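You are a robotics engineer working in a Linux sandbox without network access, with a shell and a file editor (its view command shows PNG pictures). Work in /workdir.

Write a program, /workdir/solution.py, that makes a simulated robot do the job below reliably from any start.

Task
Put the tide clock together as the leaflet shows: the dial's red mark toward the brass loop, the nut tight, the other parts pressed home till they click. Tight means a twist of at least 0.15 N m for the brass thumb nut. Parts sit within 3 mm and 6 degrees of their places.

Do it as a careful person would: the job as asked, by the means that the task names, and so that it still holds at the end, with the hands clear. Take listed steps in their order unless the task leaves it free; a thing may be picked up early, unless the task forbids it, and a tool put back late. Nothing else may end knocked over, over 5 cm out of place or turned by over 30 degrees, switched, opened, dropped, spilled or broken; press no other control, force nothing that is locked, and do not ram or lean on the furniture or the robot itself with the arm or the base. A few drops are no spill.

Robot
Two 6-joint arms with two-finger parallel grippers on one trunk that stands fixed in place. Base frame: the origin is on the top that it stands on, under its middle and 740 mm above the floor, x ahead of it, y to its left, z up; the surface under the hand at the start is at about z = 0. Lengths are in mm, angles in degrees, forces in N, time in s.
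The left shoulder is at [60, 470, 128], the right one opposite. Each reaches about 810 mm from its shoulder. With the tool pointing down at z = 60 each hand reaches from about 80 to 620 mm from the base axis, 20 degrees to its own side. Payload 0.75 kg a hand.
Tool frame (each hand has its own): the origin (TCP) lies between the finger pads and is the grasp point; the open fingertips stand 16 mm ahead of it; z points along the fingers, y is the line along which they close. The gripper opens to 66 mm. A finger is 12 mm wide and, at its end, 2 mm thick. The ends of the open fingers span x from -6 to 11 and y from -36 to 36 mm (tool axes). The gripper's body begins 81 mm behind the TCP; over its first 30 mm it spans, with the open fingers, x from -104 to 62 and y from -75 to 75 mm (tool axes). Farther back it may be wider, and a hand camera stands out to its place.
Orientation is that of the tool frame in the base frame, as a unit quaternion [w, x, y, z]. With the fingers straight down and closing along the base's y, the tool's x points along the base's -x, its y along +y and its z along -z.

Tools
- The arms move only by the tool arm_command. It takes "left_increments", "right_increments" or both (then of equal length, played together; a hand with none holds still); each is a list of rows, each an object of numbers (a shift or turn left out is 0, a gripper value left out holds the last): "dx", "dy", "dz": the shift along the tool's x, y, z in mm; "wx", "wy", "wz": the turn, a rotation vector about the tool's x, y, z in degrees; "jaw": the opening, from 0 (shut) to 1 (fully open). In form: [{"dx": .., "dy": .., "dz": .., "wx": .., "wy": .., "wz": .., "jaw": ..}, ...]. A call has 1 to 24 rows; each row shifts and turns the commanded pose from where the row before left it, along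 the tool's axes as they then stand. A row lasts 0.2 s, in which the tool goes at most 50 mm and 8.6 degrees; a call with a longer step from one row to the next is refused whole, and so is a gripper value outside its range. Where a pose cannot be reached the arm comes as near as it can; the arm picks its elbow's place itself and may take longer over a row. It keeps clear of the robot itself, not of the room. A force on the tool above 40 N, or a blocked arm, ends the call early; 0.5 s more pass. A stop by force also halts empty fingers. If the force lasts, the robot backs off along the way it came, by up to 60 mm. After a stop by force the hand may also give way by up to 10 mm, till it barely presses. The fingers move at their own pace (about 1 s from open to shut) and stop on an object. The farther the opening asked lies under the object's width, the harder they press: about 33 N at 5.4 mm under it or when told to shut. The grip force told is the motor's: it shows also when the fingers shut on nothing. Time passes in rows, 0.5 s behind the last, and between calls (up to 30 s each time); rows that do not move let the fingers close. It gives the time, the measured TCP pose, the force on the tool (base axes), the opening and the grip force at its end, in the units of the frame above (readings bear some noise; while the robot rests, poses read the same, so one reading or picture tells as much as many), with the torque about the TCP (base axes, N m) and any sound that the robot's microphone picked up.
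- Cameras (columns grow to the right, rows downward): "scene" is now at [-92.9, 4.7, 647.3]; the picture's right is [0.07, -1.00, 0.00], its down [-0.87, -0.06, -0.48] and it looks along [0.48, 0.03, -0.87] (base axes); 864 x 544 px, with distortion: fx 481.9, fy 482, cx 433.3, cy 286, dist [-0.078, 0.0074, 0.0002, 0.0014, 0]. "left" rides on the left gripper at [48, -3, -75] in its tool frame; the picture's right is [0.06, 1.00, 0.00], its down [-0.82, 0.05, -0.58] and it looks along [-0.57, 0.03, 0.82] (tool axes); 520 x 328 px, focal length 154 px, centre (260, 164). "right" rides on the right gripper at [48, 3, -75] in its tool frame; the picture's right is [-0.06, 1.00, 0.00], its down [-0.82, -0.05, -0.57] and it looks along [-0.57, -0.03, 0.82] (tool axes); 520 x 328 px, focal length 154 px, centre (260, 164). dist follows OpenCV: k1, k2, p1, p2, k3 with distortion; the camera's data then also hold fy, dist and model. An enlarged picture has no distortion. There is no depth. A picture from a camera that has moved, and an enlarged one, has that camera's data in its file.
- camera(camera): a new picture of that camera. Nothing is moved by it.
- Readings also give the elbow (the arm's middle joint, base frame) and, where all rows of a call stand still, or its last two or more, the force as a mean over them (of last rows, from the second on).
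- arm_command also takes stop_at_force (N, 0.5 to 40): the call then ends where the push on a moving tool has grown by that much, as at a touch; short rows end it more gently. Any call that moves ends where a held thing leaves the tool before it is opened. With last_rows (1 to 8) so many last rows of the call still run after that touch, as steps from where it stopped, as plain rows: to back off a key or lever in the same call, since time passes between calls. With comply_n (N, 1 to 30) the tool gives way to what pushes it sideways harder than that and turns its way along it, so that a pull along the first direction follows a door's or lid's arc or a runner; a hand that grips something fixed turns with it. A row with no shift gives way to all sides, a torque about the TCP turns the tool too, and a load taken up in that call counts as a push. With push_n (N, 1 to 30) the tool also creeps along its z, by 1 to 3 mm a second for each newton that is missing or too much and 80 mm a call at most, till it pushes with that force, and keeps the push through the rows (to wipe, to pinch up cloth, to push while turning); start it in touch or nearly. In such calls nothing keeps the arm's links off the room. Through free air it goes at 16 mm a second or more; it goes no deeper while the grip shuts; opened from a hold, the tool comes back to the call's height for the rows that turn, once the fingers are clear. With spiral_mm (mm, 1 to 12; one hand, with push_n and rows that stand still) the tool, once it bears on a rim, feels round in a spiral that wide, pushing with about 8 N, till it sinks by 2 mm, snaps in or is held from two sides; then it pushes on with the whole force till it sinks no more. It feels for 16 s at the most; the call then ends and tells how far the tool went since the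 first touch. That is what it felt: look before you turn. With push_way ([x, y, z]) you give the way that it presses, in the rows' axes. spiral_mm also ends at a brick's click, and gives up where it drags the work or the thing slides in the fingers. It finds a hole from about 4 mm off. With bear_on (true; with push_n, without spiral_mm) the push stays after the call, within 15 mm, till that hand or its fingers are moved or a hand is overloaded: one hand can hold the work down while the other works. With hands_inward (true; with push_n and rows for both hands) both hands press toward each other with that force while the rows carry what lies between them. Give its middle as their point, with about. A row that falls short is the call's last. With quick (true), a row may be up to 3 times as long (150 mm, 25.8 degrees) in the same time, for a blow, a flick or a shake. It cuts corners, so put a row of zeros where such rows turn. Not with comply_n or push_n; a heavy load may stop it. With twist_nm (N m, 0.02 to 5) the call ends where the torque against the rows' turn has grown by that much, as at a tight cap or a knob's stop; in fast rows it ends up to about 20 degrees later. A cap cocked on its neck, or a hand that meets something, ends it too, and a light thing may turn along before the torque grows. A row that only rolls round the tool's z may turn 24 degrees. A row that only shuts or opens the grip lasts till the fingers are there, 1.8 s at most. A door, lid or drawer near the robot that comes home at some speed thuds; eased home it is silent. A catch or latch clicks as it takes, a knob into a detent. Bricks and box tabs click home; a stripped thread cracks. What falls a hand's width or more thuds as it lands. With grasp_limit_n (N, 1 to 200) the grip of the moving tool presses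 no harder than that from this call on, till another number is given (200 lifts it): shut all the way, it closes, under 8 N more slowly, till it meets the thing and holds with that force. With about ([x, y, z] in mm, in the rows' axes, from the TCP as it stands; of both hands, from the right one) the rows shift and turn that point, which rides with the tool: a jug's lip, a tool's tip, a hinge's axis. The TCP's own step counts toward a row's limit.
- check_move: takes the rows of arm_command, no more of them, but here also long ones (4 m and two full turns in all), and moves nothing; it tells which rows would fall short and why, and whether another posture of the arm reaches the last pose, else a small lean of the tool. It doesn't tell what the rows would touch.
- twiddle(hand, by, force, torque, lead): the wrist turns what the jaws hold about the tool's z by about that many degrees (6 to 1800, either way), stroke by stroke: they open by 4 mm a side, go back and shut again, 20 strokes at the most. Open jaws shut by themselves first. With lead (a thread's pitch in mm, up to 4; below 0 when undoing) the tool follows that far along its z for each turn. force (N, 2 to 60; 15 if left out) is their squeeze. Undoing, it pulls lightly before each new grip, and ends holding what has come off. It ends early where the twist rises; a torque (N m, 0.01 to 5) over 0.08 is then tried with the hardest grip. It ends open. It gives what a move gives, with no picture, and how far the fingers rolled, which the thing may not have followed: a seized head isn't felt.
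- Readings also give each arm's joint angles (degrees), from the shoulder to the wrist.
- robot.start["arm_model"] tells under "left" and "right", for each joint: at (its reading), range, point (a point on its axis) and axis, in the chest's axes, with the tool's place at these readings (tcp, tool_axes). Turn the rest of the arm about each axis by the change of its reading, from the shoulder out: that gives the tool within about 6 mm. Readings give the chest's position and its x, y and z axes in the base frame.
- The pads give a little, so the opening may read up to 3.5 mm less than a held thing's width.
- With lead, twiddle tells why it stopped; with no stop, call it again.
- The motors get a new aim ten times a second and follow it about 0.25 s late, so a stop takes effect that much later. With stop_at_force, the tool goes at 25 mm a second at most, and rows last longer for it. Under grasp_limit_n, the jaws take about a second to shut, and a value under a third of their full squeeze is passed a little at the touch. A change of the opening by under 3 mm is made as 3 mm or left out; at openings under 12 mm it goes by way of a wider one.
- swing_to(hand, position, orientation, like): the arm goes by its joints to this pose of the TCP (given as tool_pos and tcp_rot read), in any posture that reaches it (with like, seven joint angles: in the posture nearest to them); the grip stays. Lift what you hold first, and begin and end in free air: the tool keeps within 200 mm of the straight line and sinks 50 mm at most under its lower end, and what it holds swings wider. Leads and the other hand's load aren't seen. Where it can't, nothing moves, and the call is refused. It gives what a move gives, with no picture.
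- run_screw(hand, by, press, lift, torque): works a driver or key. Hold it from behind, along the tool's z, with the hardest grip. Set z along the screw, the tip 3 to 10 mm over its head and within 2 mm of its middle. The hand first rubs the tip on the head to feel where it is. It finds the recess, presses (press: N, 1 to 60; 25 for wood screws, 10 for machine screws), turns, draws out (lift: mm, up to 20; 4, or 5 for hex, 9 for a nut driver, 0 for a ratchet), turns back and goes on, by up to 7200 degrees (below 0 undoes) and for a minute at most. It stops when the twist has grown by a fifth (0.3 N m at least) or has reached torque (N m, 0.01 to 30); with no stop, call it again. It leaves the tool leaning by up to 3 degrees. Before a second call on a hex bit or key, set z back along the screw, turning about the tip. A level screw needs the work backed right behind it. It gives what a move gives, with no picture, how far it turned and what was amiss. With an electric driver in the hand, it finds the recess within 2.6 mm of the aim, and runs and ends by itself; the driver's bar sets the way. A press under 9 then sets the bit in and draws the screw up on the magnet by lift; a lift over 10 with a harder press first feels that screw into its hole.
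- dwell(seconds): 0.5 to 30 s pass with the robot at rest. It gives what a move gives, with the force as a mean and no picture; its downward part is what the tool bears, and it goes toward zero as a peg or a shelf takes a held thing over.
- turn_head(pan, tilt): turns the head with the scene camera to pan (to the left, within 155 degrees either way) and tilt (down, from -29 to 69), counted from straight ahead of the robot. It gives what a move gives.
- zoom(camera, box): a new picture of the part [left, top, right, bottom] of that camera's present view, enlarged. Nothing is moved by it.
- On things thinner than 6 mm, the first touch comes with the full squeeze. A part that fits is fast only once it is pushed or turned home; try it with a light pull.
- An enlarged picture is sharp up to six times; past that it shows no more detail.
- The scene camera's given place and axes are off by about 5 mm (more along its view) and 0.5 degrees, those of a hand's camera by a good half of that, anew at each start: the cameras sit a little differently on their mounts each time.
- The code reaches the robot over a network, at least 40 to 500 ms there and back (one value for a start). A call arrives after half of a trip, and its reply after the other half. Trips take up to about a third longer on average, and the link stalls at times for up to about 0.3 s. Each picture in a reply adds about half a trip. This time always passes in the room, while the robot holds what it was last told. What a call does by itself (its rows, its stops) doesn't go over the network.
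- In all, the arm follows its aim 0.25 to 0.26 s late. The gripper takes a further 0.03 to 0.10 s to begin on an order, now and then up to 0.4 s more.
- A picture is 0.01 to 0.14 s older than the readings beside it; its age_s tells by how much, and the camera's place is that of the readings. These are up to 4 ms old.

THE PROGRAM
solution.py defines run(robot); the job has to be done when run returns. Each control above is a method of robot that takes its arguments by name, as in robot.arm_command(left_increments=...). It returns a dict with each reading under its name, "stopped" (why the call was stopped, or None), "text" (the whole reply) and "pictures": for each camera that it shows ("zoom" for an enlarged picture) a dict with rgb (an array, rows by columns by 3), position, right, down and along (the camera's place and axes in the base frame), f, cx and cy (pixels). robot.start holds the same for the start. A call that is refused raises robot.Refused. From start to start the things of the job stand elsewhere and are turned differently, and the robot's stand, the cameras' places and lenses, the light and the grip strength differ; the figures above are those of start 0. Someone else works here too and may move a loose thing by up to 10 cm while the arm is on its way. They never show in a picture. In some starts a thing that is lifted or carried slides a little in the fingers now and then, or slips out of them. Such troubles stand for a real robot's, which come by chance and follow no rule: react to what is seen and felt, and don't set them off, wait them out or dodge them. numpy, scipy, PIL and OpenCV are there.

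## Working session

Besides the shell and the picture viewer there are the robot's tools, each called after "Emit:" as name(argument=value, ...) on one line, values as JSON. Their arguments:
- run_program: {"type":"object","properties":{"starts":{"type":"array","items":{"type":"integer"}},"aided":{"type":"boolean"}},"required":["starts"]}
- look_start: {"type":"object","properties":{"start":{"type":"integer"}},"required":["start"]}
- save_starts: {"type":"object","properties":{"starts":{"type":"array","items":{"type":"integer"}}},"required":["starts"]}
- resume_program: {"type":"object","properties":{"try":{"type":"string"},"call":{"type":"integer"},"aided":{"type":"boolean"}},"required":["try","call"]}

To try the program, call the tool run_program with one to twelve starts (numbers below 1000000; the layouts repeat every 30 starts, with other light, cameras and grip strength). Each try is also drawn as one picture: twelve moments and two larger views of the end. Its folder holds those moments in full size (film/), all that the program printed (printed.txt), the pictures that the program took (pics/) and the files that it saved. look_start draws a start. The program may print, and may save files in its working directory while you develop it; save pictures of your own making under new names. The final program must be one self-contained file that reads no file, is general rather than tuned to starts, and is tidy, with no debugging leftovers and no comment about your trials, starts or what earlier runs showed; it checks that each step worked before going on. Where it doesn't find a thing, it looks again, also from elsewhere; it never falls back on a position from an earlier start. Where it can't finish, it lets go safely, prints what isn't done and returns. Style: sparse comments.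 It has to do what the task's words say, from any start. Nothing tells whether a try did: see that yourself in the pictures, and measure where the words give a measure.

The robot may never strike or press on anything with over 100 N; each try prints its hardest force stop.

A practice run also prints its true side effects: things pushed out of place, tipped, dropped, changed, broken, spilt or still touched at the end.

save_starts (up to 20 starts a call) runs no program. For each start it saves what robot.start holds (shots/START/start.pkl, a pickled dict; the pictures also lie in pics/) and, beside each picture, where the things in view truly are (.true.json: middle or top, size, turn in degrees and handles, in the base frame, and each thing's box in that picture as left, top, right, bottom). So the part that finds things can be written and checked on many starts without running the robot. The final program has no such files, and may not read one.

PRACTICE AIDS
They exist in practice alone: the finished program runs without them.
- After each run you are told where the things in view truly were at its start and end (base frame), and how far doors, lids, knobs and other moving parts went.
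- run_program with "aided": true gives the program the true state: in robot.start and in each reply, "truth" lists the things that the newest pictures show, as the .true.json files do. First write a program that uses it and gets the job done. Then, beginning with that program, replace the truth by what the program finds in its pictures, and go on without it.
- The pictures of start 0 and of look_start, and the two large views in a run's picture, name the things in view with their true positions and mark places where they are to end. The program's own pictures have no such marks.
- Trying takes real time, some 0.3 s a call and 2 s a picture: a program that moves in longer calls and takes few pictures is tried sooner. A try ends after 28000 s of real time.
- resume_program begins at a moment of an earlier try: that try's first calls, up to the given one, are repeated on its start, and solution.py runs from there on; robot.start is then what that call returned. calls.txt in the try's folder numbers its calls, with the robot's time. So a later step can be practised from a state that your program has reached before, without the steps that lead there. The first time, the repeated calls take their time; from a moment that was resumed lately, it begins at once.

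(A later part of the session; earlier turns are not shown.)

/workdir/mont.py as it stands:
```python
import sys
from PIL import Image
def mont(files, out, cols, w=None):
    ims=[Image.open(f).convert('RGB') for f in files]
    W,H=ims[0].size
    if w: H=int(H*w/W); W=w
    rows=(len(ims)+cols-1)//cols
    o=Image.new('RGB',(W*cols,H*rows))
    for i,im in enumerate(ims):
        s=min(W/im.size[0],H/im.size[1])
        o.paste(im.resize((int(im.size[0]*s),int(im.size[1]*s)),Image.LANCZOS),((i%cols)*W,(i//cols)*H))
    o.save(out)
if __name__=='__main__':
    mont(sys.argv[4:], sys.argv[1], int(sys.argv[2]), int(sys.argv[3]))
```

```bash
cd /workdir && n=$(grep -n "===== rim 1" runs/053_start274/log.txt | head -1 | cut -d: -f1); tail -n +$n runs/053_start274/log.txt | grep -v "  step \|check_move" | cut -c1-190 | head -120
```

```text
===== rim 1
CHECKPOINT rim1 call 454
  ## locate case call 455 t 574
    look 130 scene dial sup 0.97 mark 0.87 n 146 chi 0 [0.0 0.0 0.0 | 0.0 0.0 0.0] at [354.3 187.2  28.9] -107.8 tilt 0  
    look 131 scene case sup 0.95 mark 0.94 n 117 chi 1 [0.0 0.0 -0.0 | -0.0 0.0 0.0] at [353.7 187.7  -0.1] -107.8 tilt 0  
  ## locate rim call 456 t 574
    look 132 scene rim sup 0.98 mark 0.98 n 180 chi 0 [0.0 0.0 0.0 | 0.0 0.0 0.0] at [ 341.3 -118.4    0. ] -0.0 tilt 0  
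  ## bring rim call 457 t 574
    plan rim [ 341. -118.] -> [354. 188.] cost 1.9 left lean 10 10 twists [-67, -34] span 364
  ## pick left rim  call 457 t 574
    look 133 left rim sup 1.00 mark 1.00 n 120 chi 3 [0.4 -0.7 0.1 | -0.1 -0.1 0.0] at [ 341.7 -119.     0.1] 0.0 tilt 0  
    look 134 left rim sup 0.86 mark 0.86 n 83 chi 3 [0.0 0.3 -0.6 | 0.1 -0.1 -0.0] at [ 341.4 -118.2   -0.6] -0.0 tilt 0  
    grasp rim 10.6 [0.3 -0.3 0.0 | 0.2 0.2 -0.0]
    look 135 scene rim sup 1.00 mark 1.00 n 114 chi 2 [-4.4 -0.5 1.4 | -0.5 0.1 -2.9] at [ 335.6 -115.6   12.9] -2.6 tilt 4  
    look 136 left rim sup 0.92 mark 0.92 n 64 chi 2 [-0.2 -0.1 -1.4 | 0.7 0.5 1.0] at [ 335.5 -115.7   11.5] -1.6 tilt 5 slip6 
    held True [4.5 -0.5 -0.8 | 0.2 0.6 2.0] w 10.3
  ## insert left rim call 472 t 596
  ## approach left rim call 472 t 596
    look 137 left dial sup 0.88 mark 0.80 n 86 chi 1 [-0.2 0.2 0.0 | -0.0 0.1 -0.0] at [354.  187.4  28.9] -107.8 tilt 0  
    look 138 left case sup 0.93 mark -1.00 n 29 chi 0 [0.0 -0.0 -0.0 | 0.0 -0.0 0.0] at [353.6 187.8  -0.1] -107.8 tilt 0  
    look 139 scene rim sup 0.90 mark 0.90 n 153 chi 1 [0.6 -0.2 -0.4 | -0.1 -0.6 0.3] at [350.4 187.7  87.4] -7.1 tilt 1  
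    look 140 left rim sup 0.81 mark 0.81 n 64 chi 1 [0.0 0.1 -1.2 | 0.9 -0.1 0.3] at [350.5 187.9  86.2] -6.9 tilt 1 slip3 
    held True [-0.3 0.1 1.6 | -0.9 -0.6 -0.3] w 10.3
    look 141 left dial sup 0.87 mark -1.00 n 63 chi 0 [0.2 -0.1 -0.0 | -0.0 0.0 0.0] at [354.4 187.1  28.9] -107.8 tilt 0  
    look 142 left case sup 1.00 mark -1.00 n 16 chi 0 [0.0 0.0 -0.1 | 0.0 -0.0 0.0] at [353.8 187.7  -0.1] -107.8 tilt 0  BAD
    look 143 scene rim sup 0.89 mark 0.89 n 152 chi 0 [-0.5 -0.2 0.9 | -0.7 0.1 -0.3] at [352.2 188.7  49. ] -8.0 tilt 1  
    look 144 left rim sup 0.94 mark 0.94 n 63 chi 1 [0.7 -0.6 -0.9 | -0.8 -0.3 1.1] at [352.9 188.1  48.1] -6.8 tilt 2 slip6 
    held True [-0.3 -0.6 0.1 | 1.3 -0.4 -1.0] w 10.3
  ## release left rim call 497 t 634
  ## withdraw left rim call 499 t 637
    look 145 left dial sup 0.93 mark -1.00 n 109 chi 0 [0.0 0.1 -0.1 | 0.0 0.0 0.0] at [354.4 187.2  28.7] -107.8 tilt 0  
    look 146 left case sup 0.73 mark -1.00 n 15 chi 0 [-0.0 0.0 -0.0 | 0.0 0.0 -0.0] at [353.8 187.7  -0.1] -107.8 tilt 0  BAD
    look 147 left rim sup 0.94 mark 0.94 n 108 chi 2 [-0.7 0.3 0.7 | -0.1 -0.1 -0.0] at [353.8 187.3  36.6] -7.8 tilt 0  
===== rim 2
CHECKPOINT rim2 call 504
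  ## locate case call 507 t 647
    look 148 scene dial sup 0.96 mark 0.87 n 134 chi 0 [-0.1 -0.0 0.0 | 0.0 -0.0 0.0] at [354.3 187.2  28.9] -107.8 tilt 0  
    look 149 scene case sup 0.88 mark 0.76 n 52 chi 0 [-0.0 0.0 -0.0 | 0.0 0.0 -0.0] at [353.7 187.7  -0.1] -107.8 tilt 0  
  ## press rim call 508 t 647
  ## gauge right call 508 t 647
    look 150 right dial sup 0.61 mark -1.00 n 46 chi 2 [-13.2 3.6 5.0 | 0.6 -0.6 2.1] at [341.1 190.8  33.9] -105.7 tilt 1  
    look 151 right case sup 1.00 mark -1.00 n 23 chi 5 [1.8 6.6 -4.1 | 0.8 -0.3 -0.6] at [354.7 193.3  -4.2] -108.4 tilt 1  
    look 152 right dial sup 0.92 mark -1.00 n 26 chi 5 [-0.4 -0.5 -1.4 | -0.3 0.6 -0.4] at [352.8 185.9  27.5] -108.2 tilt 1  
    look 153 right case sup 1.00 mark -1.00 n 11 chi 8 [0.8 1.7 -0.7 | -0.1 -0.2 0.4] at [353.6 188.8  -0.8] -107.4 tilt 0  BAD
    look 154 right dial sup 0.79 mark -1.00 n 14 chi 2 [0.9 0.9 0.3 | 0.3 -0.1 0.4] at [354.2 187.4  29.2] -107.4 tilt 0  BAD
    look 155 right dial sup 0.73 mark -1.00 n 15 chi 1 [0.8 1.4 -0.1 | -0.0 -0.0 0.0] at [354.2 187.9  28.8] -107.8 tilt 0  BAD
    look 156 right dial sup 0.73 mark -1.00 n 15 chi 1 [0.8 1.3 -0.1 | -0.0 -0.0 0.3] at [354.2 187.9  28.8] -107.5 tilt 0  BAD
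rim: the case isn't where it was
===== rim 3
CHECKPOINT rim3 call 517
  ## locate case call 521 t 674
  ## survey scene  case call 522 t 674
    look 157 scene case sup 0.94 mark 0.90 n 62 chi 1 [-0.6 0.3 -0.0 | -0.0 -0.0 -0.9] at [352.6 186.9  -0. ] -107.8 tilt 0 probe 
    look 158 scene case sup 0.92 mark 0.86 n 62 chi 0 [0.0 0.1 -0.0 | 0.0 0.0 -0.0] at [352.7 187.   -0. ] -107.9 tilt 0  
  ## press rim call 524 t 674
  ## gauge right call 524 t 674
    look 159 right dial sup 0.69 mark -1.00 n 68 chi 7 [0.8 0.5 0.6 | -0.2 -0.7 0.9] at [354.  187.   29.5] -106.9 tilt 1  
    look 160 right case sup 0.93 mark -1.00 n 14 chi 1 [0.0 0.2 0.0 | 0.0 0.0 0.6] at [352.8 187.3  -0. ] -107.3 tilt 0  BAD
    look 161 right dial sup 0.92 mark -1.00 n 25 chi 3 [0.0 -0.0 -0.4 | -0.0 0.2 -0.1] at [353.4 186.6  28.6] -107.9 tilt 0  
    look 162 right case sup 1.00 mark -1.00 n 10 chi 8 [0.5 0.9 -0.2 | -0.1 -0.1 0.2] at [353.3 188.   -0.2] -107.7 tilt 0  BAD
    look 163 right dial sup 0.87 mark -1.00 n 15 chi 1 [0.3 -0.0 -0.2 | -0.0 -0.0 -0.0] at [353.6 186.6  28.8] -107.9 tilt 0  BAD
    look 164 right dial sup 0.87 mark -1.00 n 15 chi 1 [0.2 -0.0 -0.2 | -0.1 0.0 0.0] at [353.6 186.6  28.8] -107.8 tilt 0  BAD
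    look 165 right dial sup 0.80 mark -1.00 n 15 chi 1 [0.2 0.2 -0.2 | -0.1 0.0 -5.0] at [353.6 186.7  28.8] -112.8 tilt 0  BAD
rim: the case isn't where it was
===== rim 4
CHECKPOINT rim4 call 533
  ## locate case call 537 t 703
  ## survey scene  case call 538 t 703
    look 166 scene case sup 0.92 mark 0.85 n 62 chi 1 [-0.6 0.4 -0.0 | -0.0 0.0 -0.9] at [352.7 187.   -0. ] -107.8 tilt 0 probe 
    look 167 scene case sup 0.90 mark 0.86 n 62 chi 1 [0.0 -0.0 -0.0 | 0.0 0.0 -0.0] at [352.7 187.   -0. ] -107.8 tilt 0  
  ## bring rim call 540 t 703
    plan rim [353. 187.] -> [353. 187.] cost 0.0 left lean 0 0 twists [-6, -7] span 421
  ## pick left rim  call 540 t 703
    look 168 left rim sup 0.83 mark 0.83 n 121 chi 2 [0.3 0.1 0.4 | -0.1 0.1 0.0] at [353.1 186.6  37.1] -7.9 tilt 0  
    look 169 left rim sup 0.71 mark 0.71 n 86 chi 2 [0.1 0.2 -0.0 | 0.1 0.0 -0.0] at [353.  186.8  36.7] -7.9 tilt 0  
    grasp rim 10.6 [0.2 0.4 -0.6 | 0.3 0.2 0.3]
    look 170 scene rim sup 0.89 mark 0.89 n 166 chi 1 [-0.7 0.3 -0.2 | 1.1 1.0 -0.2] at [351.1 187.4  42.7] -8.0 tilt 4  
    look 171 left rim sup 0.79 mark 0.79 n 75 chi 4 [-0.1 0.2 -0.8 | 0.1 -0.1 -0.1] at [351.1 187.6  41.9] -8.1 tilt 4  
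    held True [0.8 0.2 0.9 | -0.7 1.3 0.3] w 10.6
  ## insert left rim call 564 t 737
  ## approach left rim call 564 t 737
    look 172 left dial sup 0.92 mark -1.00 n 73 chi 4 [-0.4 0.7 0.1 | -0.1 0.1 -0.1] at [353.  187.2  29.1] -107.9 tilt 0  
    look 173 left case sup 0.84 mark -1.00 n 43 chi 1 [0.1 -0.0 0.0 | -0.0 -0.0 -0.0] at [352.7 187.4   0. ] -107.9 tilt 0  
    look 174 scene rim sup 0.90 mark 0.90 n 173 chi 12 [-4.3 2.8 -5.7 | 2.3 -0.6 -3.4] at [350.2 190.3  77.9] -11.4 tilt 2  
    look 175 left rim sup 0.91 mark 0.91 n 74 chi 0 [0.3 -0.6 -1.0 | -0.8 -0.0 0.3] at [350.5 189.7  76.9] -11.1 tilt 2 slip6 
    held True [4.7 0.6 6.4 | -1.5 0.4 3.1] w 9.9
    look 176 left dial sup 0.91 mark -1.00 n 64 chi 1 [0.1 0.1 0.1 | -0.1 0.0 -0.0] at [353.2 187.   29. ] -107.8 tilt 0  
    look 177 left case sup 0.91 mark -1.00 n 22 chi 0 [0.0 0.0 -0.0 | 0.0 -0.0 -0.0] at [352.7 187.5  -0. ] -107.9 tilt 0  
    look 178 scene rim sup 0.90 mark 0.90 n 174 chi 2 [-0.4 0.7 0.5 | 0.8 -0.0 -0.4] at [351.3 186.2  49.7] -8.1 tilt 1  
    look 179 left rim sup 0.91 mark 0.91 n 75 chi 0 [0.4 -0.6 -0.4 | -0.7 -0.1 0.3] at [351.7 185.6  49.3] -7.8 tilt 0 slip6 
    held True [0.0 0.1 -0.1 | -0.1 -0.0 0.1] w 9.9
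  ## release left rim call 584 t 764
  ## withdraw left rim call 586 t 767
    look 180 left dial sup 0.98 mark -1.00 n 129 chi 0 [-0.2 0.1 -0.1 | -0.0 0.0 -0.0] at [353.1 187.1  28.9] -107.8 tilt 0  
    look 181 left case sup 0.60 mark -1.00 n 15 chi 0 [-0.0 0.0 -0.0 | 0.0 0.0 -0.0] at [352.5 187.6  -0. ] -107.9 tilt 0  BAD
    look 182 left rim sup 0.89 mark 0.89 n 114 chi 1 [-0.1 -0.1 0.5 | -0.4 0.4 0.0] at [353.  187.2  36.5] -7.9 tilt 1  
===== rim 5
CHECKPOINT rim5 call 591
  ## locate case call 594 t 777
    look 183 scene dial sup 0.96 mark 0.87 n 132 chi 2 [-0.2 0.2 0.0 | 0.0 -0.0 -0.2] at [352.9 187.3  29. ] -108.0 tilt 0  
    look 184 scene case sup 0.85 mark 0.71 n 52 chi 0 [-0.0 0.0 -0.0 | 0.0 -0.0 -0.0] at [352.3 187.8  -0. ] -108.1 tilt 0  
  ## press rim call 595 t 777
  ## gauge right call 595 t 777
    look 185 right dial sup 0.73 mark -1.00 n 67 chi 2 [0.1 -0.1 0.2 | -0.1 -0.2 0.1] at [352.9 187.2  29.2] -107.9 tilt 0  
    look 186 right case sup 0.92 mark -1.00 n 13 chi 2 [0.0 0.2 -0.0 | 0.0 0.0 0.0] at [352.3 188.   -0. ] -108.0 tilt 0  BAD
    look 187 right dial sup 0.96 mark -1.00 n 24 chi 3 [-0.2 0.2 -0.0 | 0.0 0.2 -0.0] at [352.7 187.5  28.9] -108.1 tilt 0  
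    look 188 right case sup 1.00 mark -1.00 n 10 chi 7 [0.4 0.8 -0.1 | -0.1 -0.1 -0.1] at [352.7 188.5  -0.1] -108.2 tilt 0  BAD
    look 189 right dial sup 0.93 mark -1.00 n 14 chi 3 [0.6 -0.1 -0.4 | -0.1 -0.0 -0.1] at [353.5 187.1  28.5] -108.1 tilt 0  BAD
    look 190 right dial sup 0.93 mark -1.00 n 14 chi 1 [0.7 -0.6 -0.2 | -0.1 0.0 0.0] at [353.6 186.7  28.8] -108.0 tilt 0  BAD
    look 191 right dial sup 0.85 mark -1.00 n 13 chi 1 [0.7 -0.6 -0.1 | -0.0 0.0 -3.1] at [353.6 186.6  28.9] -111.1 tilt 0  BAD
rim: the case isn't where it was
===== rim 6
CHECKPOINT rim6 call 604
  ## locate case call 608 t 804
  ## survey scene  case call 609 t 804
    look 192 scene case sup 0.92 mark 0.90 n 62 chi 0 [-0.9 0.1 -0.0 | 0.0 0.0 0.2] at [352.2 187.9  -0. ] -108.1 tilt 0 probe 
    look 193 scene case sup 0.90 mark 0.86 n 62 chi 0 [0.1 -0.1 -0.0 | 0.0 0.0 0.0] at [352.3 187.8  -0. ] -108.1 tilt 0  
  ## press rim call 611 t 804
  ## gauge right call 611 t 804
    look 194 right dial sup 0.70 mark -1.00 n 67 chi 2 [-0.0 -0.1 0.2 | -0.1 -0.1 0.0] at [352.9 187.1  29.2] -108.0 tilt 0  
```

```bash
cd /workdir && cat src/h_bench.py
```

```text
# ---------------------------------------------------------------- looking

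Miss = namedtuple("Miss", "aside height tilt yaw")


class Bench:
    """The robot and the kit, and what is known of where everything is."""
    PARK = {"left": (260, 360, 280), "right": (200, -300, 280)}
    PANS, TILT = (8, 36, -20), 62

    def __init__(self, robot):
        self.link, self.belief = Link(robot), Belief()
        self.arms = self.left, self.right = [Arm(self.link, self.belief, side) for side in ("left", "right")]
        for arm in self.arms:
            arm.eye, arm.gauged = Eye(self.link, self.belief, arm.side, arm), False
        self.scene, self.pan, self.table = Eye(self.link, self.belief, "scene"), None, None
        self.parts = [kind(self.belief) for kind in (Case, Cell, Movement, Dial, Nut, Hand, Rim)]
        self.case, self.cell, self.movement, self.dial, self.nut, self.hand, self.rim = self.parts

    def held(self, arm):
        return next((part for part in self.parts if part.parent is arm), None)

    def seat(self, part):
        T = self.case.T @ frame(part.seat)
        if part in (self.dial, self.nut, self.hand):
            T[:2, 3] = self.movement.T[:2, 3]
        return T

    def miss(self, part):
        T = inv(self.seat(part)) @ part.T
        tilt = np.degrees(np.arcsin(abs(T[2, 0]))) if part is self.cell else tilt_of(T)
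        yaw = wrap(bearing(T[:3, 0]), part.period) if part.period else 0.0
        return Miss(np.hypot(*T[:2, 3]), T[2, 3], tilt, yaw)

    def placed(self, part):
        """Whether a part lies on its seat, or is ready to be made fast there."""
        miss = self.miss(part)
        square = miss.tilt < 5 and abs(miss.yaw) < 3.5
        return part.known and square and miss.aside < 2.5 and abs(miss.height) < part.rest + 2

    def in_case(self, part):
        return np.linalg.norm((part.T - self.case.T)[:2, 3]) < 85

    def beside_case(self, part):
        middle = apply(part.T, part.middle) - self.case.T[:3, 3]
        return part.radius < 60 and middle[2] < 35 and 85 < np.hypot(*middle[:2]) < 115 + part.width / 2

    def rise(self, arm, z=95.0):
        if arm.T[2, 3] < z - 10:
            arm.go(arm.within_reach(raised(arm.T, z - arm.T[2, 3])))

    def fly(self, arm, goal):
        """Goes over the things on the table to goal, or as near to it as the arm reaches."""
        self.rise(arm)
        arm.go(arm.within_reach(goal))

    def park(self, *arms):
        for arm in arms:
            if not self.held(arm) and np.linalg.norm(arm.T[:3, 3] - self.PARK[arm.side]) > 40:
                self.rise(arm, 120)
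                arm.go(down(self.PARK[arm.side], 0))
                if arm.opening < arm.JAW - 3:
                    arm.jaws(arm.JAW)

    def masked(self, eye, view):
        for arm in self.arms:
            if view and eye.arm in (None, arm):
                opening = self.held(arm).width if self.held(arm) else arm.opening
                for hull in [apply(arm.T, P) for P in finger_hulls(opening)] + ([] if eye.arm else arm.hulls()):
                    view.blank(hull)
        return view

    def others(self, part):
        return [(other.shape, other.T) for other in self.parts if other is not part and other.known]

    def ground(self, P, part):
        """The height of what lies under the points P, apart from part."""
        tops = [shape.top(apply(inv(T), P)) + T[2, 3] for shape, T in self.others(part)]
        return np.max([np.zeros(len(P))] + tops, axis=0)

    def resting(self, part, xy, yaw):
        """The pose in which a part would lie at xy, on the table or on other parts."""
        T = frame((*xy, part.foot), yaw=yaw)
        if part.handled and np.linalg.norm(xy - self.seat(part)[:2, 3]) < 4:
            return frame((*xy, self.seat(part)[2, 3] + part.rest), yaw=yaw)
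        P = apply(T, part.sole)
        heights = self.ground(P, part)
        if part is self.case or not heights.any():
            return T
        plane = np.c_[P[:, :2] - xy, np.ones(len(P))]
        a, b, c = linprog((0, 0, 1), -plane, -heights, bounds=[(-0.6, 0.6), (-0.6, 0.6), (None, None)]).x
        return nudged(T, np.r_[0, 0, c, np.arctan(b), -np.arctan(a), 0])

    def lay(self, part, T, xy, yaw):
        """Takes a part to lie at about T: flat on the table, or, if it was lost, in any way and riding on the case."""
        yaw, part.known = yaw if part.period or tilt_of(T) > 50 else 0.01, True
        if part.handled:
            part.put(inv(self.case.T) @ T, spread(xy, 3, 6, yaw), self.case)
        else:
            part.put(frame((*T[:2, 3], part.foot), yaw=yaw_of(T)), spread(xy, 0.15, 0.05, yaw))

    def measure(self, eye, view, part):
        """Fits a part in a view, searching as widely as its pose is in doubt."""
        view.T = eye.T
        cov, others, starts = self.belief.doubt(part, eye), self.others(part), [part.T]
        size, way = np.linalg.eigh(cov[3:, 3:])
        slide = cov[0, 0] + cov[1, 1]
        for k in (2, 1):
            sigma = np.sqrt(size[k])
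            span = min(2.5 * sigma, np.pi)
            n = min(int(span * part.radius / 2.5), 70 // len(starts), 70 if sigma > 0.3 else 4)
            nudge = cov[:, 3:] @ way[:, k] / size[k]
            starts = [nudged(T, i * nudge * span / (n + 0.5)) for T in starts for i in range(-n, n + 1)]
            slide -= (n > 0) * size[k] * nudge[:2] @ nudge[:2]
        reach = max(3 * np.sqrt(max(slide, 0)), 2.5)
        tries = search(view, part.shape, [part.T], reach, others)[:1] if reach > 2.5 else [part.T]
        if len(starts) > 1:
            tries += search(view, part.shape, starts, reach, others)[:3]
        if cov[2, 2] > 2 and eye.arm:
            tries += [nudged(part.T, cov[2] * k / np.sqrt(cov[2, 2])) for k in (-2, -1.3, -0.6, 0.6, 1.3)]
        fits = [fit(view, part.shape, T, part.T, cov, others) for T in tries]
        for found in fits:
            found.merit -= 0.3 * self.belief.surprise(part, eye, found)
        return max(fits, key=lambda found: found.merit)

    def match(self, eye, view, part, slips=()):
        """Learns a part's pose from a view, if need be with one of the slips; gives the fit, or None."""
        before, options = self.belief.P, []
        for slip in (np.zeros(6), *slips):
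            self.belief.P = before.copy()
            part.shake(slip, PINCH)
            found = self.measure(eye, view, part)
            # A slip has to be borne out the more, the poorer the fit is, and most so if it is sideways.
            lack = max(0.8 - found.support, 0) * min(len(found.met) / 90, 1)
            proof = np.count_nonzero(slip) + slip.any() * (2 + (30 + 20 * slip[0]) * lack)
            options.append((found.merit - proof, self.belief.P, found))
            if not proof and found.support > 0.88 and self.belief.surprise(part, eye, found) < 15:
                break
        _, self.belief.P, found = max(options, key=lambda option: option[0])
        turned = self.belief.doubt(part, eye)[5, 5] > 0.3 and part.period
        # Held over its brackets, the movement is black on black.
        least = 0.4 if slips and part is self.movement else 0.5
        if (found.support < least or len(found.met) < 20 or found.share(part.mark, unseen=not turned) < 0.25
                or self.belief.surprise(part, eye, found) > 40):
            self.belief.P = before
            return None
        self.belief.learn(part, eye, found)
        return found

    def look(self, eye, part, *also, slips=()):
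        """Looks at a part, and at others in the same picture."""
        margin = (10 if slips else 6) + 2 * np.sqrt(np.trace(self.belief.doubt(part, eye)[:3, :3]))
        view = self.masked(eye, eye.zoom(part.hull(), margin))
        found = view and self.match(eye, view, part, slips)
        for other in also if found else ():
            self.match(eye, view, other)
        return found

    def find(self, eye, part, *also):
        """Like look, but allows that the part has been pushed a little, or that the case has turned."""
        before, body = self.belief.P.copy(), self.case if part.fast else part
        shakes = [np.zeros(6), spread(5, 3, 4, 6) if body.parent else spread(6, 0, 0, 6)]
        for sigma in shakes + [spread(0, 0, 0, 100)] * (body is self.case):
            body.shake(sigma)
            found = self.look(eye, part, *also)
            if found:
                return found
        self.belief.P = before
        return None

    def find_case(self, eye):
        """Finds the case, by the dial once that is on."""
        if self.dial.fast:
            return self.find(eye, self.dial, self.case)
        return self.find(eye, self.case, *[self.movement] * self.movement.fast)

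    def chart(self, eye):
        return Map(self.masked(eye, eye.picture()))

    def turn_head(self, pan):
        if pan != self.pan:
            self.link("turn_head", pan=pan, tilt=self.TILT)
            self.pan = pan
        self.table = self.chart(self.scene)

    def places(self, table, part):
        """Where the colours of a view suggest a part."""
        taken = [other.points() for other in self.parts if other.known and not other.parent]
        for xy in table.candidates(part.rings, taken):
            ray = ((z, table.point(xy, part.level + z)[:2]) for z in range(40, -1, -4))
            yield next(at for z, at in ray if self.resting(part, at, 0)[2, 3] > z + part.foot - 2)

    def inspect(self, eye, part, xy):
        """Searches round xy for a part; gives how well it matches, and its pose."""
        step = 150 / part.radius
        self.lay(part, self.resting(part, xy, 0), 10, 1)
        reach = 12 + np.sqrt(np.trace(self.belief.doubt(part, eye)[:2, :2]))
        view = self.masked(eye, eye.zoom(part.hull(), reach))
        if not view:
            return 0.0, None
        ways, matches = [[self.resting(part, xy, yaw) for yaw in np.arange(0, part.period or 1, step)]], []
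        for turn in part.tumbles if part.handled else ():
            p = np.r_[xy, np.median(self.ground(apply(frame((*xy, 0)), part.sole), part))]
            ways.append([frame(p, yaw=yaw) @ part.lying(rot(np.radians(turn))) for yaw in np.arange(0, 360, step)])
        for starts in ways:
            self.lay(part, search(view, part.shape, starts, reach, self.others(part))[0], 3, step)
            found = self.measure(eye, view, part)
            mark = found.share(part.mark, unseen=part.handled * (found.support - 0.35))
            matches.append((min(found.support, 0.25 + mark) * min(len(found.met) / 50, 1), found.T))
        return max(matches, key=lambda match: match[0])

    def survey(self, eye, table, part):
        """Looks for a part all over the table, and for a lost one also where it was and in the case."""
        part.known, best, last = False, (0.6, None), part.T
        likely, inside, there = list(self.places(table, part)), [], apply(last, part.middle)[:2]
        if part.handled:
            likely = sorted(likely + [there, self.seat(part)[:2, 3]], key=lambda xy: np.linalg.norm(xy - there))
            inside = [self.case.T[:2, 3] + xy for xy in product(range(-60, 61, 30), repeat=2) if 0 < np.hypot(*xy) < 70]
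        for places in (likely, inside if part.radius < 60 else []):
            for xy in places if best[0] < 0.7 else ():
                score, T = self.inspect(eye, part, xy)
                score -= part.handled * np.linalg.norm(xy - there) / 3000 + 0.05 * min(len(part.failed_at(xy)), 3)
                best = max(best, (score, T), key=lambda match: match[0])
                if best[0] > 0.8:
                    break
        self.lay(part, last if best[1] is None else best[1], 10, 2)
        part.known = best[1] is not None and bool(self.look(eye, part))
        if part is self.nut and part.T[:3, 2] @ last[:3, 2] < -0.5:
            part.turn_over()
        return part.known

    def viewpoints(self):
        """One view of the table after another, first from the head and then from the hands."""
        for pan in self.PANS:
            self.turn_head(pan)
            yield self.scene, self.table
        self.turn_head(self.PANS[0])
        for arm, places in zip(self.arms, ([(170, 130), (310, 230), (330, 430)], [(170, -130), (300, -130)])):
            if self.case.known:
                places.insert(0, self.case.T[:2, 3] + 35 * unit(arm.shoulder[:2, 3] - self.case.T[:2, 3]))
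            for xy in places if not any(map(self.held, self.arms)) else ():
                self.fly(arm, arm.hover((*xy, 150)))
                yield arm.eye, self.chart(arm.eye)
            self.park(arm)

    def locate(self, part):
        if part.known and (self.find_case(self.scene) if part is self.case else self.find(self.scene, part)):
            return
        if not any(self.survey(eye, table, part) for eye, table in self.viewpoints()):
            raise Trouble(f"the {part.name} can't be found")
        self.park(*self.arms)

    def gauge(self, arm):
        """Learns an arm's errors by looking at one thing in several postures."""
        part = self.rim if arm is self.right and self.rim.known and not self.rim.parent else self.case
        centre = part.T[:3, 3] * (1, 1, 0)
        way = (arm.shoulder[:3, 3] - centre) * (1, 1, 0)
        near = max(np.linalg.norm(way) - 520, 0)
        for twist, back, z in ((-30, 35, 130), (70, 30, 110), (-130, 15, 105)):
            self.fly(arm, arm.hover(centre + unit(way) * max(back, near) + Z * z, twist))
            if not (self.find_case(arm.eye) if part is self.case else self.find(arm.eye, part)):
                part.known = False
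                raise Trouble(f"the {part.name} isn't where it was")
        arm.gauged = True
```

```bash
cd /workdir && python3 mont.py v/a.png 3 500 runs/053_start274/L150.jpg runs/053_start274/L152.jpg runs/053_start274/L154.jpg runs/053_start274/L159.jpg runs/053_start274/L161.jpg runs/053_start274/L163.jpg; grep -n "gauge" runs/053_start274/log.txt | head; grep -n "nut:" -B45 runs/053_start286/log.txt | cut -c1-170
```

```text
37:  ## gauge left call 31 t 8
60:  ## gauge left call 43 t 39
527:  ## gauge right call 508 t 647
543:  ## gauge right call 524 t 674
614:  ## gauge right call 595 t 777
630:  ## gauge right call 611 t 804
697:  ## gauge right call 678 t 904
713:  ## gauge right call 694 t 931
778:  ## gauge right call 759 t 1026
794:  ## gauge right call 775 t 1053
199-    look 65 scene dial sup 0.99 mark 1.00 n 168 chi 2 [0.1 -0.1 0.1 | -0.0 -0.1 0.1] at [404.1  49.8  28.9] 178.7 tilt 0  
200-  DONE dial miss [1.16 0.04 0.04 0.01] call 199 t 257 real 256
201-===== nut 1
202-CHECKPOINT nut1 call 199
203-  ## locate case call 200 t 257
204-    look 66 scene dial sup 0.99 mark 1.00 n 168 chi 1 [0.0 -0.0 0.1 | -0.0 -0.0 0.0] at [404.1  49.8  28.9] 178.7 tilt 0  
205-    look 67 scene case sup 0.97 mark 0.95 n 115 chi 0 [-0.0 -0.0 -0.0 | 0.0 0.0 0.0] at [403.3  50.3  -0. ] 178.7 tilt 0  
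206-  ## locate nut call 201 t 257
207-    look 68 scene nut sup 0.96 mark 0.96 n 104 chi 3 [-0.1 -0.0 -0.0 | -0.0 0.0 0.0] at [176.7 185.   -0. ] -0.0 tilt 0  
208-  ## bring nut call 202 t 257
209-    plan nut [177. 185.] -> [403.  51.] cost 0.2 left lean 0 0 twists [9, -112] span 563
210-  ## pick left nut  call 202 t 257
211-    look 69 left nut sup 0.77 mark 0.77 n 104 chi 4 [0.6 0.6 -0.3 | 0.1 -0.1 0.0] at [177.3 185.6  -0.4] -0.0 tilt 0  
212-    look 70 left nut sup 0.77 mark 0.77 n 104 chi 2 [-0.1 0.1 0.2 | 0.0 0.0 0.0] at [176.9 185.1   0.1] -0.0 tilt 0  
213-      step 209 l [0.5 -0.9 1.0 | -0.0 -0.1 -0.0] z 20.2 F [-0.1 -0.7  0.6]
214-      step 210 l [-0.0 0.6 -0.2 | 0.6 0.2 0.2] z 17.1 F [-0.3  0.1  0.8]
215-    grasp nut 26.2 [-0.3 0.8 -0.7 | 0.7 0.2 0.2]
216-    look 71 left nut sup 0.88 mark 0.88 n 85 chi 2 [0.2 0.2 0.3 | 1.2 -0.5 -0.0] at [176.4 187.5  26. ] -0.1 tilt 2  
217-    held True [0.2 0.2 -0.3 | -0.7 1.0 -0.0] w 26.2
218-  ## insert left nut call 213 t 274
219-  ## approach left nut call 213 t 274
220-    look 72 left dial sup 0.99 mark 1.00 n 158 chi 0 [0.2 0.0 0.1 | -0.1 0.0 -0.1] at [404.3  49.8  29. ] 178.6 tilt 0  
221-    look 73 left case sup 1.00 mark -1.00 n 45 chi 0 [-0.0 0.0 -0.1 | -0.0 -0.0 0.0] at [403.6  50.3  -0.1] 178.6 tilt 0  
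222-    look 74 left nut sup 0.89 mark 0.89 n 84 chi 2 [-0.0 -0.1 0.3 | -0.4 -0.1 0.0] at [403.3  51.8  70.1] 138.9 tilt 1  
223-    held True [0.1 -0.1 -0.2 | 0.3 0.3 -0.0] w 26.2
224-    look 75 left dial sup 0.99 mark 1.00 n 148 chi 0 [-0.0 0.1 0.0 | 0.0 0.0 -0.0] at [404.2  49.8  28.9] 178.6 tilt 0  
225-    look 76 left case sup 0.98 mark -1.00 n 45 chi 0 [0.0 0.1 -0.0 | 0.0 -0.0 0.0] at [403.5  50.4  -0. ] 178.6 tilt 0  
226-    look 77 left nut sup 0.88 mark 0.88 n 85 chi 1 [-0.0 -0.0 0.1 | 0.1 0.1 -0.0] at [402.9  48.6  66.7] 138.5 tilt 0  
227-    held True [0.0 0.0 -0.1 | -0.1 -0.0 0.0] w 26.2
228-      step 222 l [0.4 0.9 -0.7 | 0.3 -0.2 -0.2] z 59.4 F [ 0.2 -0.5  0.7]
229-      step 223 l [-1.6 -0.2 -0.7 | 0.2 0.3 -0.1] z 59.4 F [-0.1 -0.3 -0.4]
230-      step 224 l [0.2 -1.1 -0.5 | -0.1 -0.0 -0.1] z 59.6 F [ 1.4 -1.3 -0.3]
231-      step 225 l [-2.4 1.1 -0.3 | 0.4 0.6 -0.1] z 59.8 F [-1.4  2.2 -2. ]
232-      step 226 l [0.7 -2.1 0.4 | -0.5 -0.3 -0.1] z 60.5 F [-0.3 -0.5  0.3]
233-      step 227 l [-0.7 0.1 0.2 | 0.1 0.2 -0.1] z 60.3 F [ 0.5 -1.   0.3]
234-      step 228 l [-0.4 -0.2 0.2 | 0.1 0.1 -0.1] z 60.3 F [-2.5  3.1 -0.4]
235-      step 229 l [0.4 -1.2 0.3 | -0.0 0.0 -0.1] z 58.1 F [-0.4  0.2 -0.1]
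236-      step 230 l [0.2 -0.8 0.5 | 0.1 0.1 -0.1] z 56.1 F [-0.7 -0.6 -0.2]
237-      step 231 l [-1.4 1.3 -2.4 | 1.0 0.8 -0.1] z 51.2 F [-1.8  1.7 -0.4]
238-      step 232 l [-0.6 -0.3 1.3 | 0.6 0.7 -0.1] z 52.4 F [-3.2  3.2 -1.6]
239-      step 233 l [0.7 -1.9 1.3 | 0.2 0.3 -0.1] z 52.4 F [-2.4  0.9 -0.1]
240-      step 234 l [-0.6 0.1 -0.3 | 0.8 0.8 -0.1] z 50.8 F [-3.1  3.4 -1. ]
241-      step 235 l [0.3 0.1 0.1 | 0.8 0.5 -0.1] z 51.2 F [-2.   2.9 -1.9]
242-      step 236 l [1.0 -1.8 1.5 | 0.4 0.4 -0.1] z 50.2 F [-2.   3.2  2.7]
243-    >> 237 arm_command stopped in row 3 (left hand): the force on the tool passed its limit at 40 N (the readings are from after the stop); the commanded pose is now 
244:nut: stopped in row 3 (left hand): the force on the tool passed its limit at 40 N (the readings are from after the stop); the commanded pose is now the measured one
```

View /workdir/v/a.png

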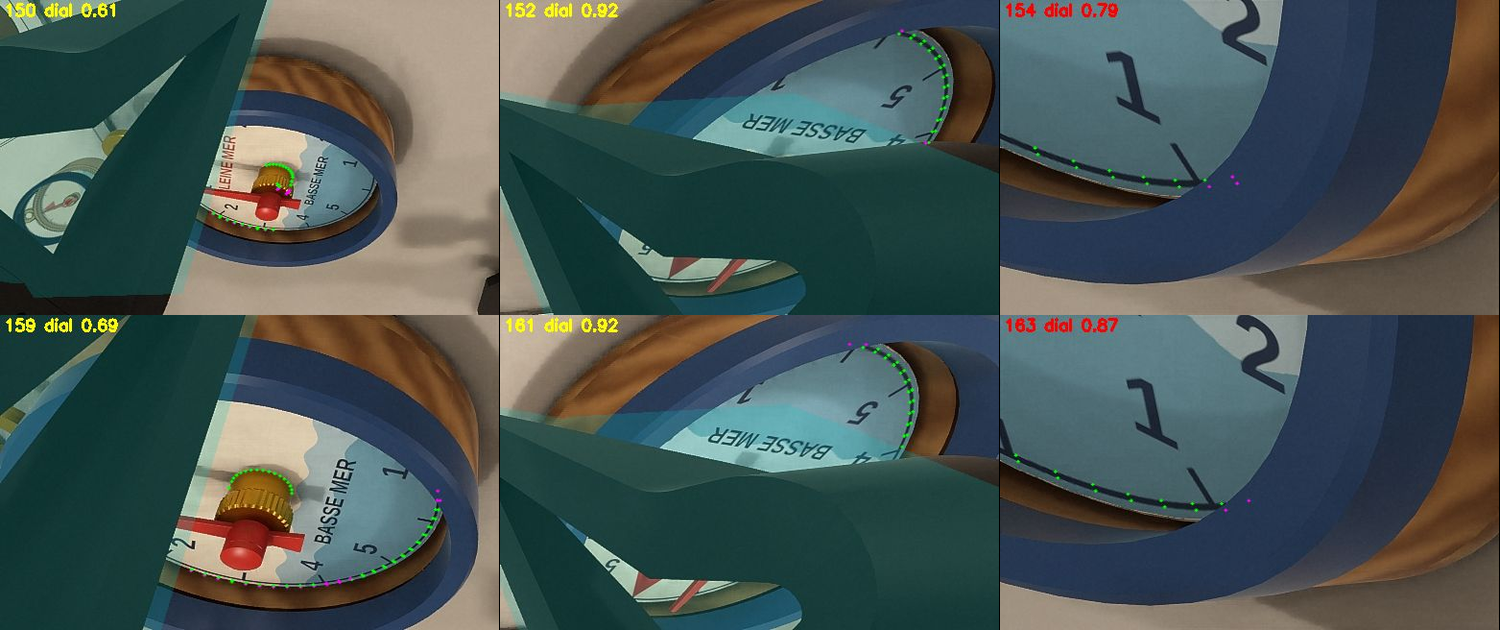

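```bash
cd /workdir && grep -n "nut:" -A40 runs/053_start286/log.txt | cut -c1-170; grep -n "^ *237\b" -A2 runs/053_start286/calls.txt | cut -c1-600; cat src/a_geom.py | sed -n 20,81p
```

```text
244:nut: stopped in row 3 (left hand): the force on the tool passed its limit at 40 N (the readings are from after the stop); the commanded pose is now the measured one
245-===== nut 2
246-CHECKPOINT nut2 call 237
247-  ## release left nut call 237 t 306
248-  ## withdraw left nut call 239 t 309
249-    look 78 left dial sup 0.98 mark 1.00 n 161 chi 0 [-0.6 0.5 -0.0 | -0.0 0.0 0.2] at [403.6  50.3  28.9] 178.7 tilt 0  
250-    look 79 left case sup 0.97 mark -1.00 n 65 chi 16 [0.5 -0.4 -0.1 | -0.1 -0.1 0.0] at [403.5  50.4  -0.1] 178.7 tilt 0  
251-    look 80 left nut sup 0.83 mark 0.83 n 104 chi 2 [0.3 -0.1 -0.1 | -0.8 0.5 -0.0] at [403.4  50.2  48.4] 138.6 tilt 1  
252-  ## locate case call 247 t 319
253-    look 81 scene dial sup 1.00 mark 1.00 n 147 chi 0 [-0.0 0.1 0.0 | -0.0 -0.0 -0.0] at [403.8  50.3  28.9] 178.7 tilt 0  
254-    look 82 scene case sup 0.97 mark 0.95 n 115 chi 10 [0.3 -0.4 0.0 | 0.0 0.0 -0.1] at [403.5  50.3   0. ] 178.7 tilt 0  
255-  ## fasten_nut call 248 t 319
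256-    look 83 left dial sup 1.00 mark 1.00 n 161 chi 2 [-0.6 -0.1 0.1 | -0.0 0.1 -0.1] at [403.3  50.   29. ] 178.6 tilt 0  
257-    look 84 left case sup 0.98 mark -1.00 n 62 chi 9 [0.3 -0.3 0.0 | -0.1 -0.1 0.1] at [403.5  50.2   0. ] 178.7 tilt 0  
258-    look 85 left nut sup 0.83 mark 0.83 n 104 chi 4 [0.1 -0.2 0.4 | -0.2 -0.0 -0.0] at [403.4  49.8  48.8] 138.5 tilt 1  
259-  ## take_nut left call 253 t 329
260-      roll 254 -7 twist -169 tq -0.050 F [ 2.  -1.7 -0.4] z 64.7 w 38.9
261-      roll 255 4 twist -166 tq 0.051 F [ 2.5 -3.5  0.4] z 65.0 w 38.9
262-      roll 256 4 twist -162 tq 0.050 F [ 3.6 -4.3  0. ] z 65.3 w 38.9
263-    look 86 left dial sup 1.00 mark 1.00 n 140 chi 2 [0.0 0.6 0.2 | 0.0 0.0 0.0] at [403.7  50.7  29.1] 178.7 tilt 0  
264-    look 87 left case sup 1.00 mark -1.00 n 31 chi 4 [0.2 -0.1 0.1 | -0.0 -0.1 -0.0] at [403.5  50.6   0.1] 178.7 tilt 0  
265-    look 88 left nut sup 0.79 mark 0.79 n 101 chi 2 [0.1 -0.1 0.1 | -0.0 0.1 -0.0] at [403.5  50.   48.8] 138.5 tilt 1  
266-      step 259 l [-0.0 0.9 -0.9 | 0.3 0.0 -0.0] z 59.7 F [ 1.6 -1.7  1.5]
267-      step 260 l [-1.1 -0.0 -0.7 | 0.1 0.3 0.2] z 59.9 F [ 0.2 -1.3 -1.7]
268-      step 261 l [-0.0 -0.4 -0.5 | -0.1 0.0 -0.3] z 60.1 F [ 2.2 -2.3 -0.1]
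269-    grasp nut 26.6 [0.2 1.0 -0.2 | 0.5 -0.2 -0.4]
270-  ## screw left call 262 t 338
271-  ## stroke left  call 262 t 338
272-      roll 264 324 twist 159 tq 0.040 F [ 1.5 -1.9 12.4] z 58.6 w 26.6
273-  ## release left nut call 264 t 342
274-  ## take_nut left call 266 t 345
275-      roll 267 -329 twist -169 tq 0.000 F [ 0.5 -0.7 -0.6] z 60.7 w 38.7
276-      roll 268 4 twist -166 tq 0.021 F [-1.7  1.1 -0.4] z 60.4 w 38.7
277-      roll 269 4 twist -162 tq 0.019 F [-0.8  0.5  0.2] z 60.3 w 38.7
278-    look 89 left dial sup 0.97 mark 1.00 n 129 chi 2 [-1.0 1.8 0.0 | 0.0 0.0 0.4] at [402.8  52.2  28.9] 179.1 tilt 0  
279-    look 90 left case sup 1.00 mark -1.00 n 26 chi 2 [0.2 -0.1 -0.0 | -0.0 -0.0 -0.0] at [402.7  52.2  -0. ] 178.9 tilt 0  
280-    look 91 left nut sup 0.83 mark 0.83 n 98 chi 7 [0.0 -0.7 0.1 | -0.0 -0.0 0.0] at [402.6  52.1  47.4] 178.9 tilt 0  
281-      step 272 l [1.1 -0.4 -0.3 | 0.5 0.5 0.1] z 58.9 F [ 3.7 -4.5  0. ]
282-      step 273 l [0.0 1.0 -2.5 | 0.8 0.5 0.1] z 56.8 F [ 2.5 -3.2  0. ]
283-      step 274 l [-0.2 0.3 -0.3 | 0.5 0.2 -0.1] z 58.9 F [ 3.8 -5.1 -0.4]
284-    grasp nut 26.8 [-0.5 0.7 -0.2 | 0.6 0.3 -0.1]
237:237 306.2 s arm_command
238-238 307.7 s arm_command
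239-239 308.8 s arm_command

def frame(p=(0, 0, 0), R=None, yaw=0.0):
    T = np.eye(4)
    T[:3, :3] = rot(Z * np.radians(yaw)) if R is None else R
    T[:3, 3] = p
    return T


def inv(T):
    return frame(-T[:3, :3].T @ T[:3, 3], T[:3, :3].T)


def apply(T, P):
    return np.asarray(P, float) @ T[:3, :3].T + T[:3, 3]


def nudged(T, d):
    """T shifted by d[:3] and turned by d[3:] about its own origin, in base axes."""
    return frame(T[:3, 3] + d[:3], rot(d[3:]) @ T[:3, :3])


def offset(A, B):
    """The nudge that takes B to A."""
    return np.r_[A[:3, 3] - B[:3, 3], rotvec(A[:3, :3] @ B[:3, :3].T)]


def down(p, yaw):
    """The tool at p with its fingers straight down."""
    return frame(p, yaw=yaw) @ np.diag([-1.0, 1, -1, 1])


def raised(T, dz):
    return frame(T[:3, 3] + Z * dz, T[:3, :3])


def bearing(v):
    return np.degrees(np.arctan2(v[1], v[0]))


def yaw_of(T):
    return np.degrees(np.arctan2(T[1, 0] - T[0, 1], T[0, 0] + T[1, 1]))


def tilt_of(T):
    return np.degrees(np.arccos(np.clip(T[2, 2], -1, 1)))


def wrap(angle, period=360.0):
    return (angle + period / 2) % period - period / 2


def unit(v):
    return v / np.maximum(np.linalg.norm(v, axis=-1, keepdims=True), 1e-12)


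def sigmas(x=0.0, y=0.0, z=0.0, rx=0.0, ry=0.0, rz=0.0):
    return np.r_[x, y, z, np.radians([rx, ry, rz])]


def spread(xy, z, tilt, yaw):
    return sigmas(xy, xy, z, tilt, tilt, yaw)
```

```bash
cd /workdir && cat src/g_eye.py | sed -n 60,212p; cat e2.py e4.py
```

```text
def pointing(p, yaw, lean=0.0):
    """The tool with its fingertips at p; lean tips the wrist toward the tool's +x."""
    lean = np.radians(lean)
    return down(np.add(p, Z * 5 * abs(np.sin(lean))), yaw) @ frame(R=rot(-Y * lean)) @ frame(-TIP)


class Part(Body):
    """A part of the clock.

    rings: how it shows on the Map, at the height level; mark: the kind of edge that tells it from other things;
    width and pinches: across the fingers, and where their tips hold it; gap: how much wider they open to let go;
    period: the turn that maps it onto itself (0 if round); seat: its place in the case;
    gates: heights over the seat, each just above where it could catch;
    rest: where it lies before it is made fast, and slack: how much higher it may seem to lie;
    droop and wobble: how it hangs in the fingers, and how much that varies along and about the tool's axes;
    tumbles: the turns in which it may come to lie after a fall, and middle: where it is taken hold of then.
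    """
    foot, gap, carry, twist, period, mark, clicks, tumbles, middle = 0.0, 12.0, 72.0, 0.0, 360, ANY, True, (), 0 * Z
    yaws, leans, droop, wobble, slack = (0, 180), (0, 10, -10, 18, -18), 0.0, sigmas(0.3, 0.1, 0.3, 0.5, 1, 0.5), 3.5

    def __init__(self, belief):
        super().__init__(belief, frame(), spread(1, 1, 1, 1))
        self.known = self.handled = self.fast = False
        self.tries, self.presses, self.fumbles = 0, 0, []
        grid = np.mgrid[-90:91:3, -90:91:3, :1].reshape(3, -1).T
        self.sole = grid[np.isfinite(self.shape.top(grid))]
        self.cloud = np.vstack([self.shape.samples(np.array([9.0, 9, 500]))[0], self.sole])

    @property
    def fallen(self):
        return bool(self.tumbles) and tilt_of(self.T) > 50

    def failed_at(self, xy):
        """The tool's poses in the failed tries to take it at about xy."""
        return [T for T in self.fumbles if np.linalg.norm(T[:2, 3] - xy) < self.radius + 15]

    def points(self):
        return apply(self.T, self.cloud)

    def lying(self, R):
        """The pose with the turn R in which it touches the table, its middle over the origin."""
        return frame((*(-R @ self.middle)[:2], -(self.cloud @ R[2]).min()), R)

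    def hull(self):
        a = np.linspace(0, 2 * np.pi, 16, endpoint=False)
        return apply(self.T, [(self.radius * np.cos(t), self.radius * np.sin(t), z - self.foot)
                              for t in a for z in (0, self.height)])

    def aloft(self, T):
        return raised(T, max(self.carry - apply(T, self.cloud)[:, 2].min(), 0))

    def hinge(self):
        """The level axis about which a fallen part is turned toward upright."""
        return unit(np.cross(self.T[:3, 2], Z)) if tilt_of(self.T) < 165 else self.T[:3, 0]

    def grips(self):
        """The ways to hold it: a cost, and the tool's pose in the part's frame."""
        if self.fallen:
            p, across = apply(self.T, self.middle), bearing(self.hinge()) - 90
            p[2] = max(p[2], 8.5) - 3
            return [((lean / 48) ** 2, inv(self.T) @ pointing(p, across + yaw, lean) @ frame(4 * Z))
                    for yaw in (0, 180) for lean in (0, 20, -20, 48, -36)]
        return [(self.drawback(yaw, lean), frame(yaw=yaw) @ pointing(pinch, 0, lean))
                for lean in self.leans for yaw in self.yaws for pinch in self.pinches]

    def drawback(self, yaw, lean):
        return (lean / 12) ** 2

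    def stance(self, righting):
        """The pose, at the origin, in which it is set down; a fallen part is turned that far toward upright."""
        if self.fallen:
            return self.lying(rot(self.hinge() * np.radians(righting)) @ self.T[:3, :3])
        return frame(Z * self.foot, yaw=yaw_of(self.T))

    def turns(self):
        """The turns of the part that are as good as one another on its seat."""
        return [frame(yaw=yaw) for yaw in range(0, 360, self.period or 20)]


class Case(Part):
    name, shape, mark = "case", case_shape(), GOLD
    rings, level = [("warm", 0, 80, 1), ("warm", 105, 125, -1)], 22
    radius, height = 115, 41

    def close(self):
        """From now on the dial hides what is inside."""
        self.shape, self.rings, self.level = case_shape(bare=False), [("edge", 76, 86, 1), ("blue", 20, 66, 0.3)], 38


class Cell(Part):
    name, shape, mark = "cell", cell_shape(), GOLD
    rings, level = [("blue", 0, 9, 0.8), ("warm", 8, 26, 0.06), ("blue", 27, 36, -0.4)], 8
    radius, height, foot, width, pinches, gap = 27, 14, 7.0, 13.6, [(0, 0, -4)], 6
    seat, gates, rest, slack, top = (0, 50.5, 19.6), (13,), 6.5, 1.6, 6.8

    def turns(self):
        """Rolled a little, so that the hand leans away from the case's wall."""
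        return [frame(R=rot(X * np.radians(angle))) for angle in (10, 18)]


class Movement(Part):
    name, shape, mark, period, yaws = "movement", movement_shape(), GOLD, 90, (0, 90, 180, 270)
    rings, level = [("dark", 8, 25, 1), ("dark", 46, 56, -1), ("odd", 52, 62, -1)], 10
    radius, height, width, pinches = 38, 47, 53.5, [(0, 0, 5)]
    seat, gates, rest, slack, top = (0, 0, 11.4), (9,), 0.8, 2.2, 17
    tumbles, middle = [65 * X, 90 * X, 112 * X, 133 * X], Z * 8.5


class Pointer(Part):
    """A part that is held by a round hub, best with its mark in sight between the fingers."""
    yaws = (50, 70, 90, 110, 130, 230, 250, 270, 290, 310)

    def drawback(self, yaw, lean):
        return super().drawback(yaw, lean) + (wrap(yaw - 90, 180) / 25) ** 2


class Dial(Pointer):
    name, shape, mark, clicks = "dial", dial_shape(), RED, False
    rings, level = [("blue", 20, 66, 0.3), ("warm", 0, 10, 0.7), ("blue", 80, 95, -0.5)], 8
    radius, height, width, pinches = 73, 12, 23.7, [(0, 0, 5)]
    seat, gates, rest = (0, 0, 28.8), (32, 22.5), 0


class Nut(Part):
    name, shape, clicks, period, yaws, leans = "nut", nut_shape(), False, 0, range(0, 360, 20), (0, 15, -15)
    rings, level = [("brass", 0, 13, 0.5), ("odd", 0, 16, 0.6), ("odd", 23, 30, -1), ("blue", 0, 25, -0.15)], 5
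    radius, height, width, pinches = 14, 8, 27, [(-2, 0, 1.5)]
    seat, gates, rest, pitch, twist = (0, 0, 41.1), (19, 10), 7.4, 1.25, -150
    tumbles, middle, threaded = [90 * X], Z * 3.75, False

    def drawback(self, yaw, lean):
        return abs(lean)

    def turn_over(self):
        """Its two faces look alike, but only one takes the thread."""
        self.local = self.local @ frame(2 * self.middle, rot(X * np.pi))


class Hand(Pointer):
    name, shape, mark = "hand", hand_shape(), RED
    rings, level = [("red", 0, 8, 1), ("red", 10, 40, 0.04), ("red", 14, 22, -0.8)], 6
    radius, height, width, pinches = 59, 12, 14.9, [(0, 0, 3)]
    seat, gates, rest, top = (0, 0, 50.3), (10,), 1, 11.4
    tumbles, middle = [90 * Y, -90 * Y, 180 * Y], Z * 7.5


class Rim(Part):
    name, shape, mark, period, yaws = "rim", rim_shape(), BLUE, 0, range(0, 360, 20)
    rings, level = [("blue", 76, 86, 1), ("blue", 30, 62, -0.6)], 10
    radius, height, width, pinches, gap, carry = 86, 18, 12, [(0, 80, 7), (0, -80, 7)], 8, 84
    seat, gates, rest, top = (0, 0, 36), (8,), 1, 18
    droop, wobble, slack = 3.7, sigmas(0.4, 0.15, 1.2, 1.5, 1.2, 1.5), 2.8
def run(robot):
    J=restore(robot,CK,Job)
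    try: J.assemble()
    except (Trouble,Failure,Abort) as t: print(t)
    J.leave()
def _stop(self,part,_f=Job.advance):
    if part.name==STOP: raise Abort('stop')
    _f(self,part)
Job.advance=_stop
CK='/workdir/runs/048_start240/ck_movement2.pkl'; STOP='dial'
```

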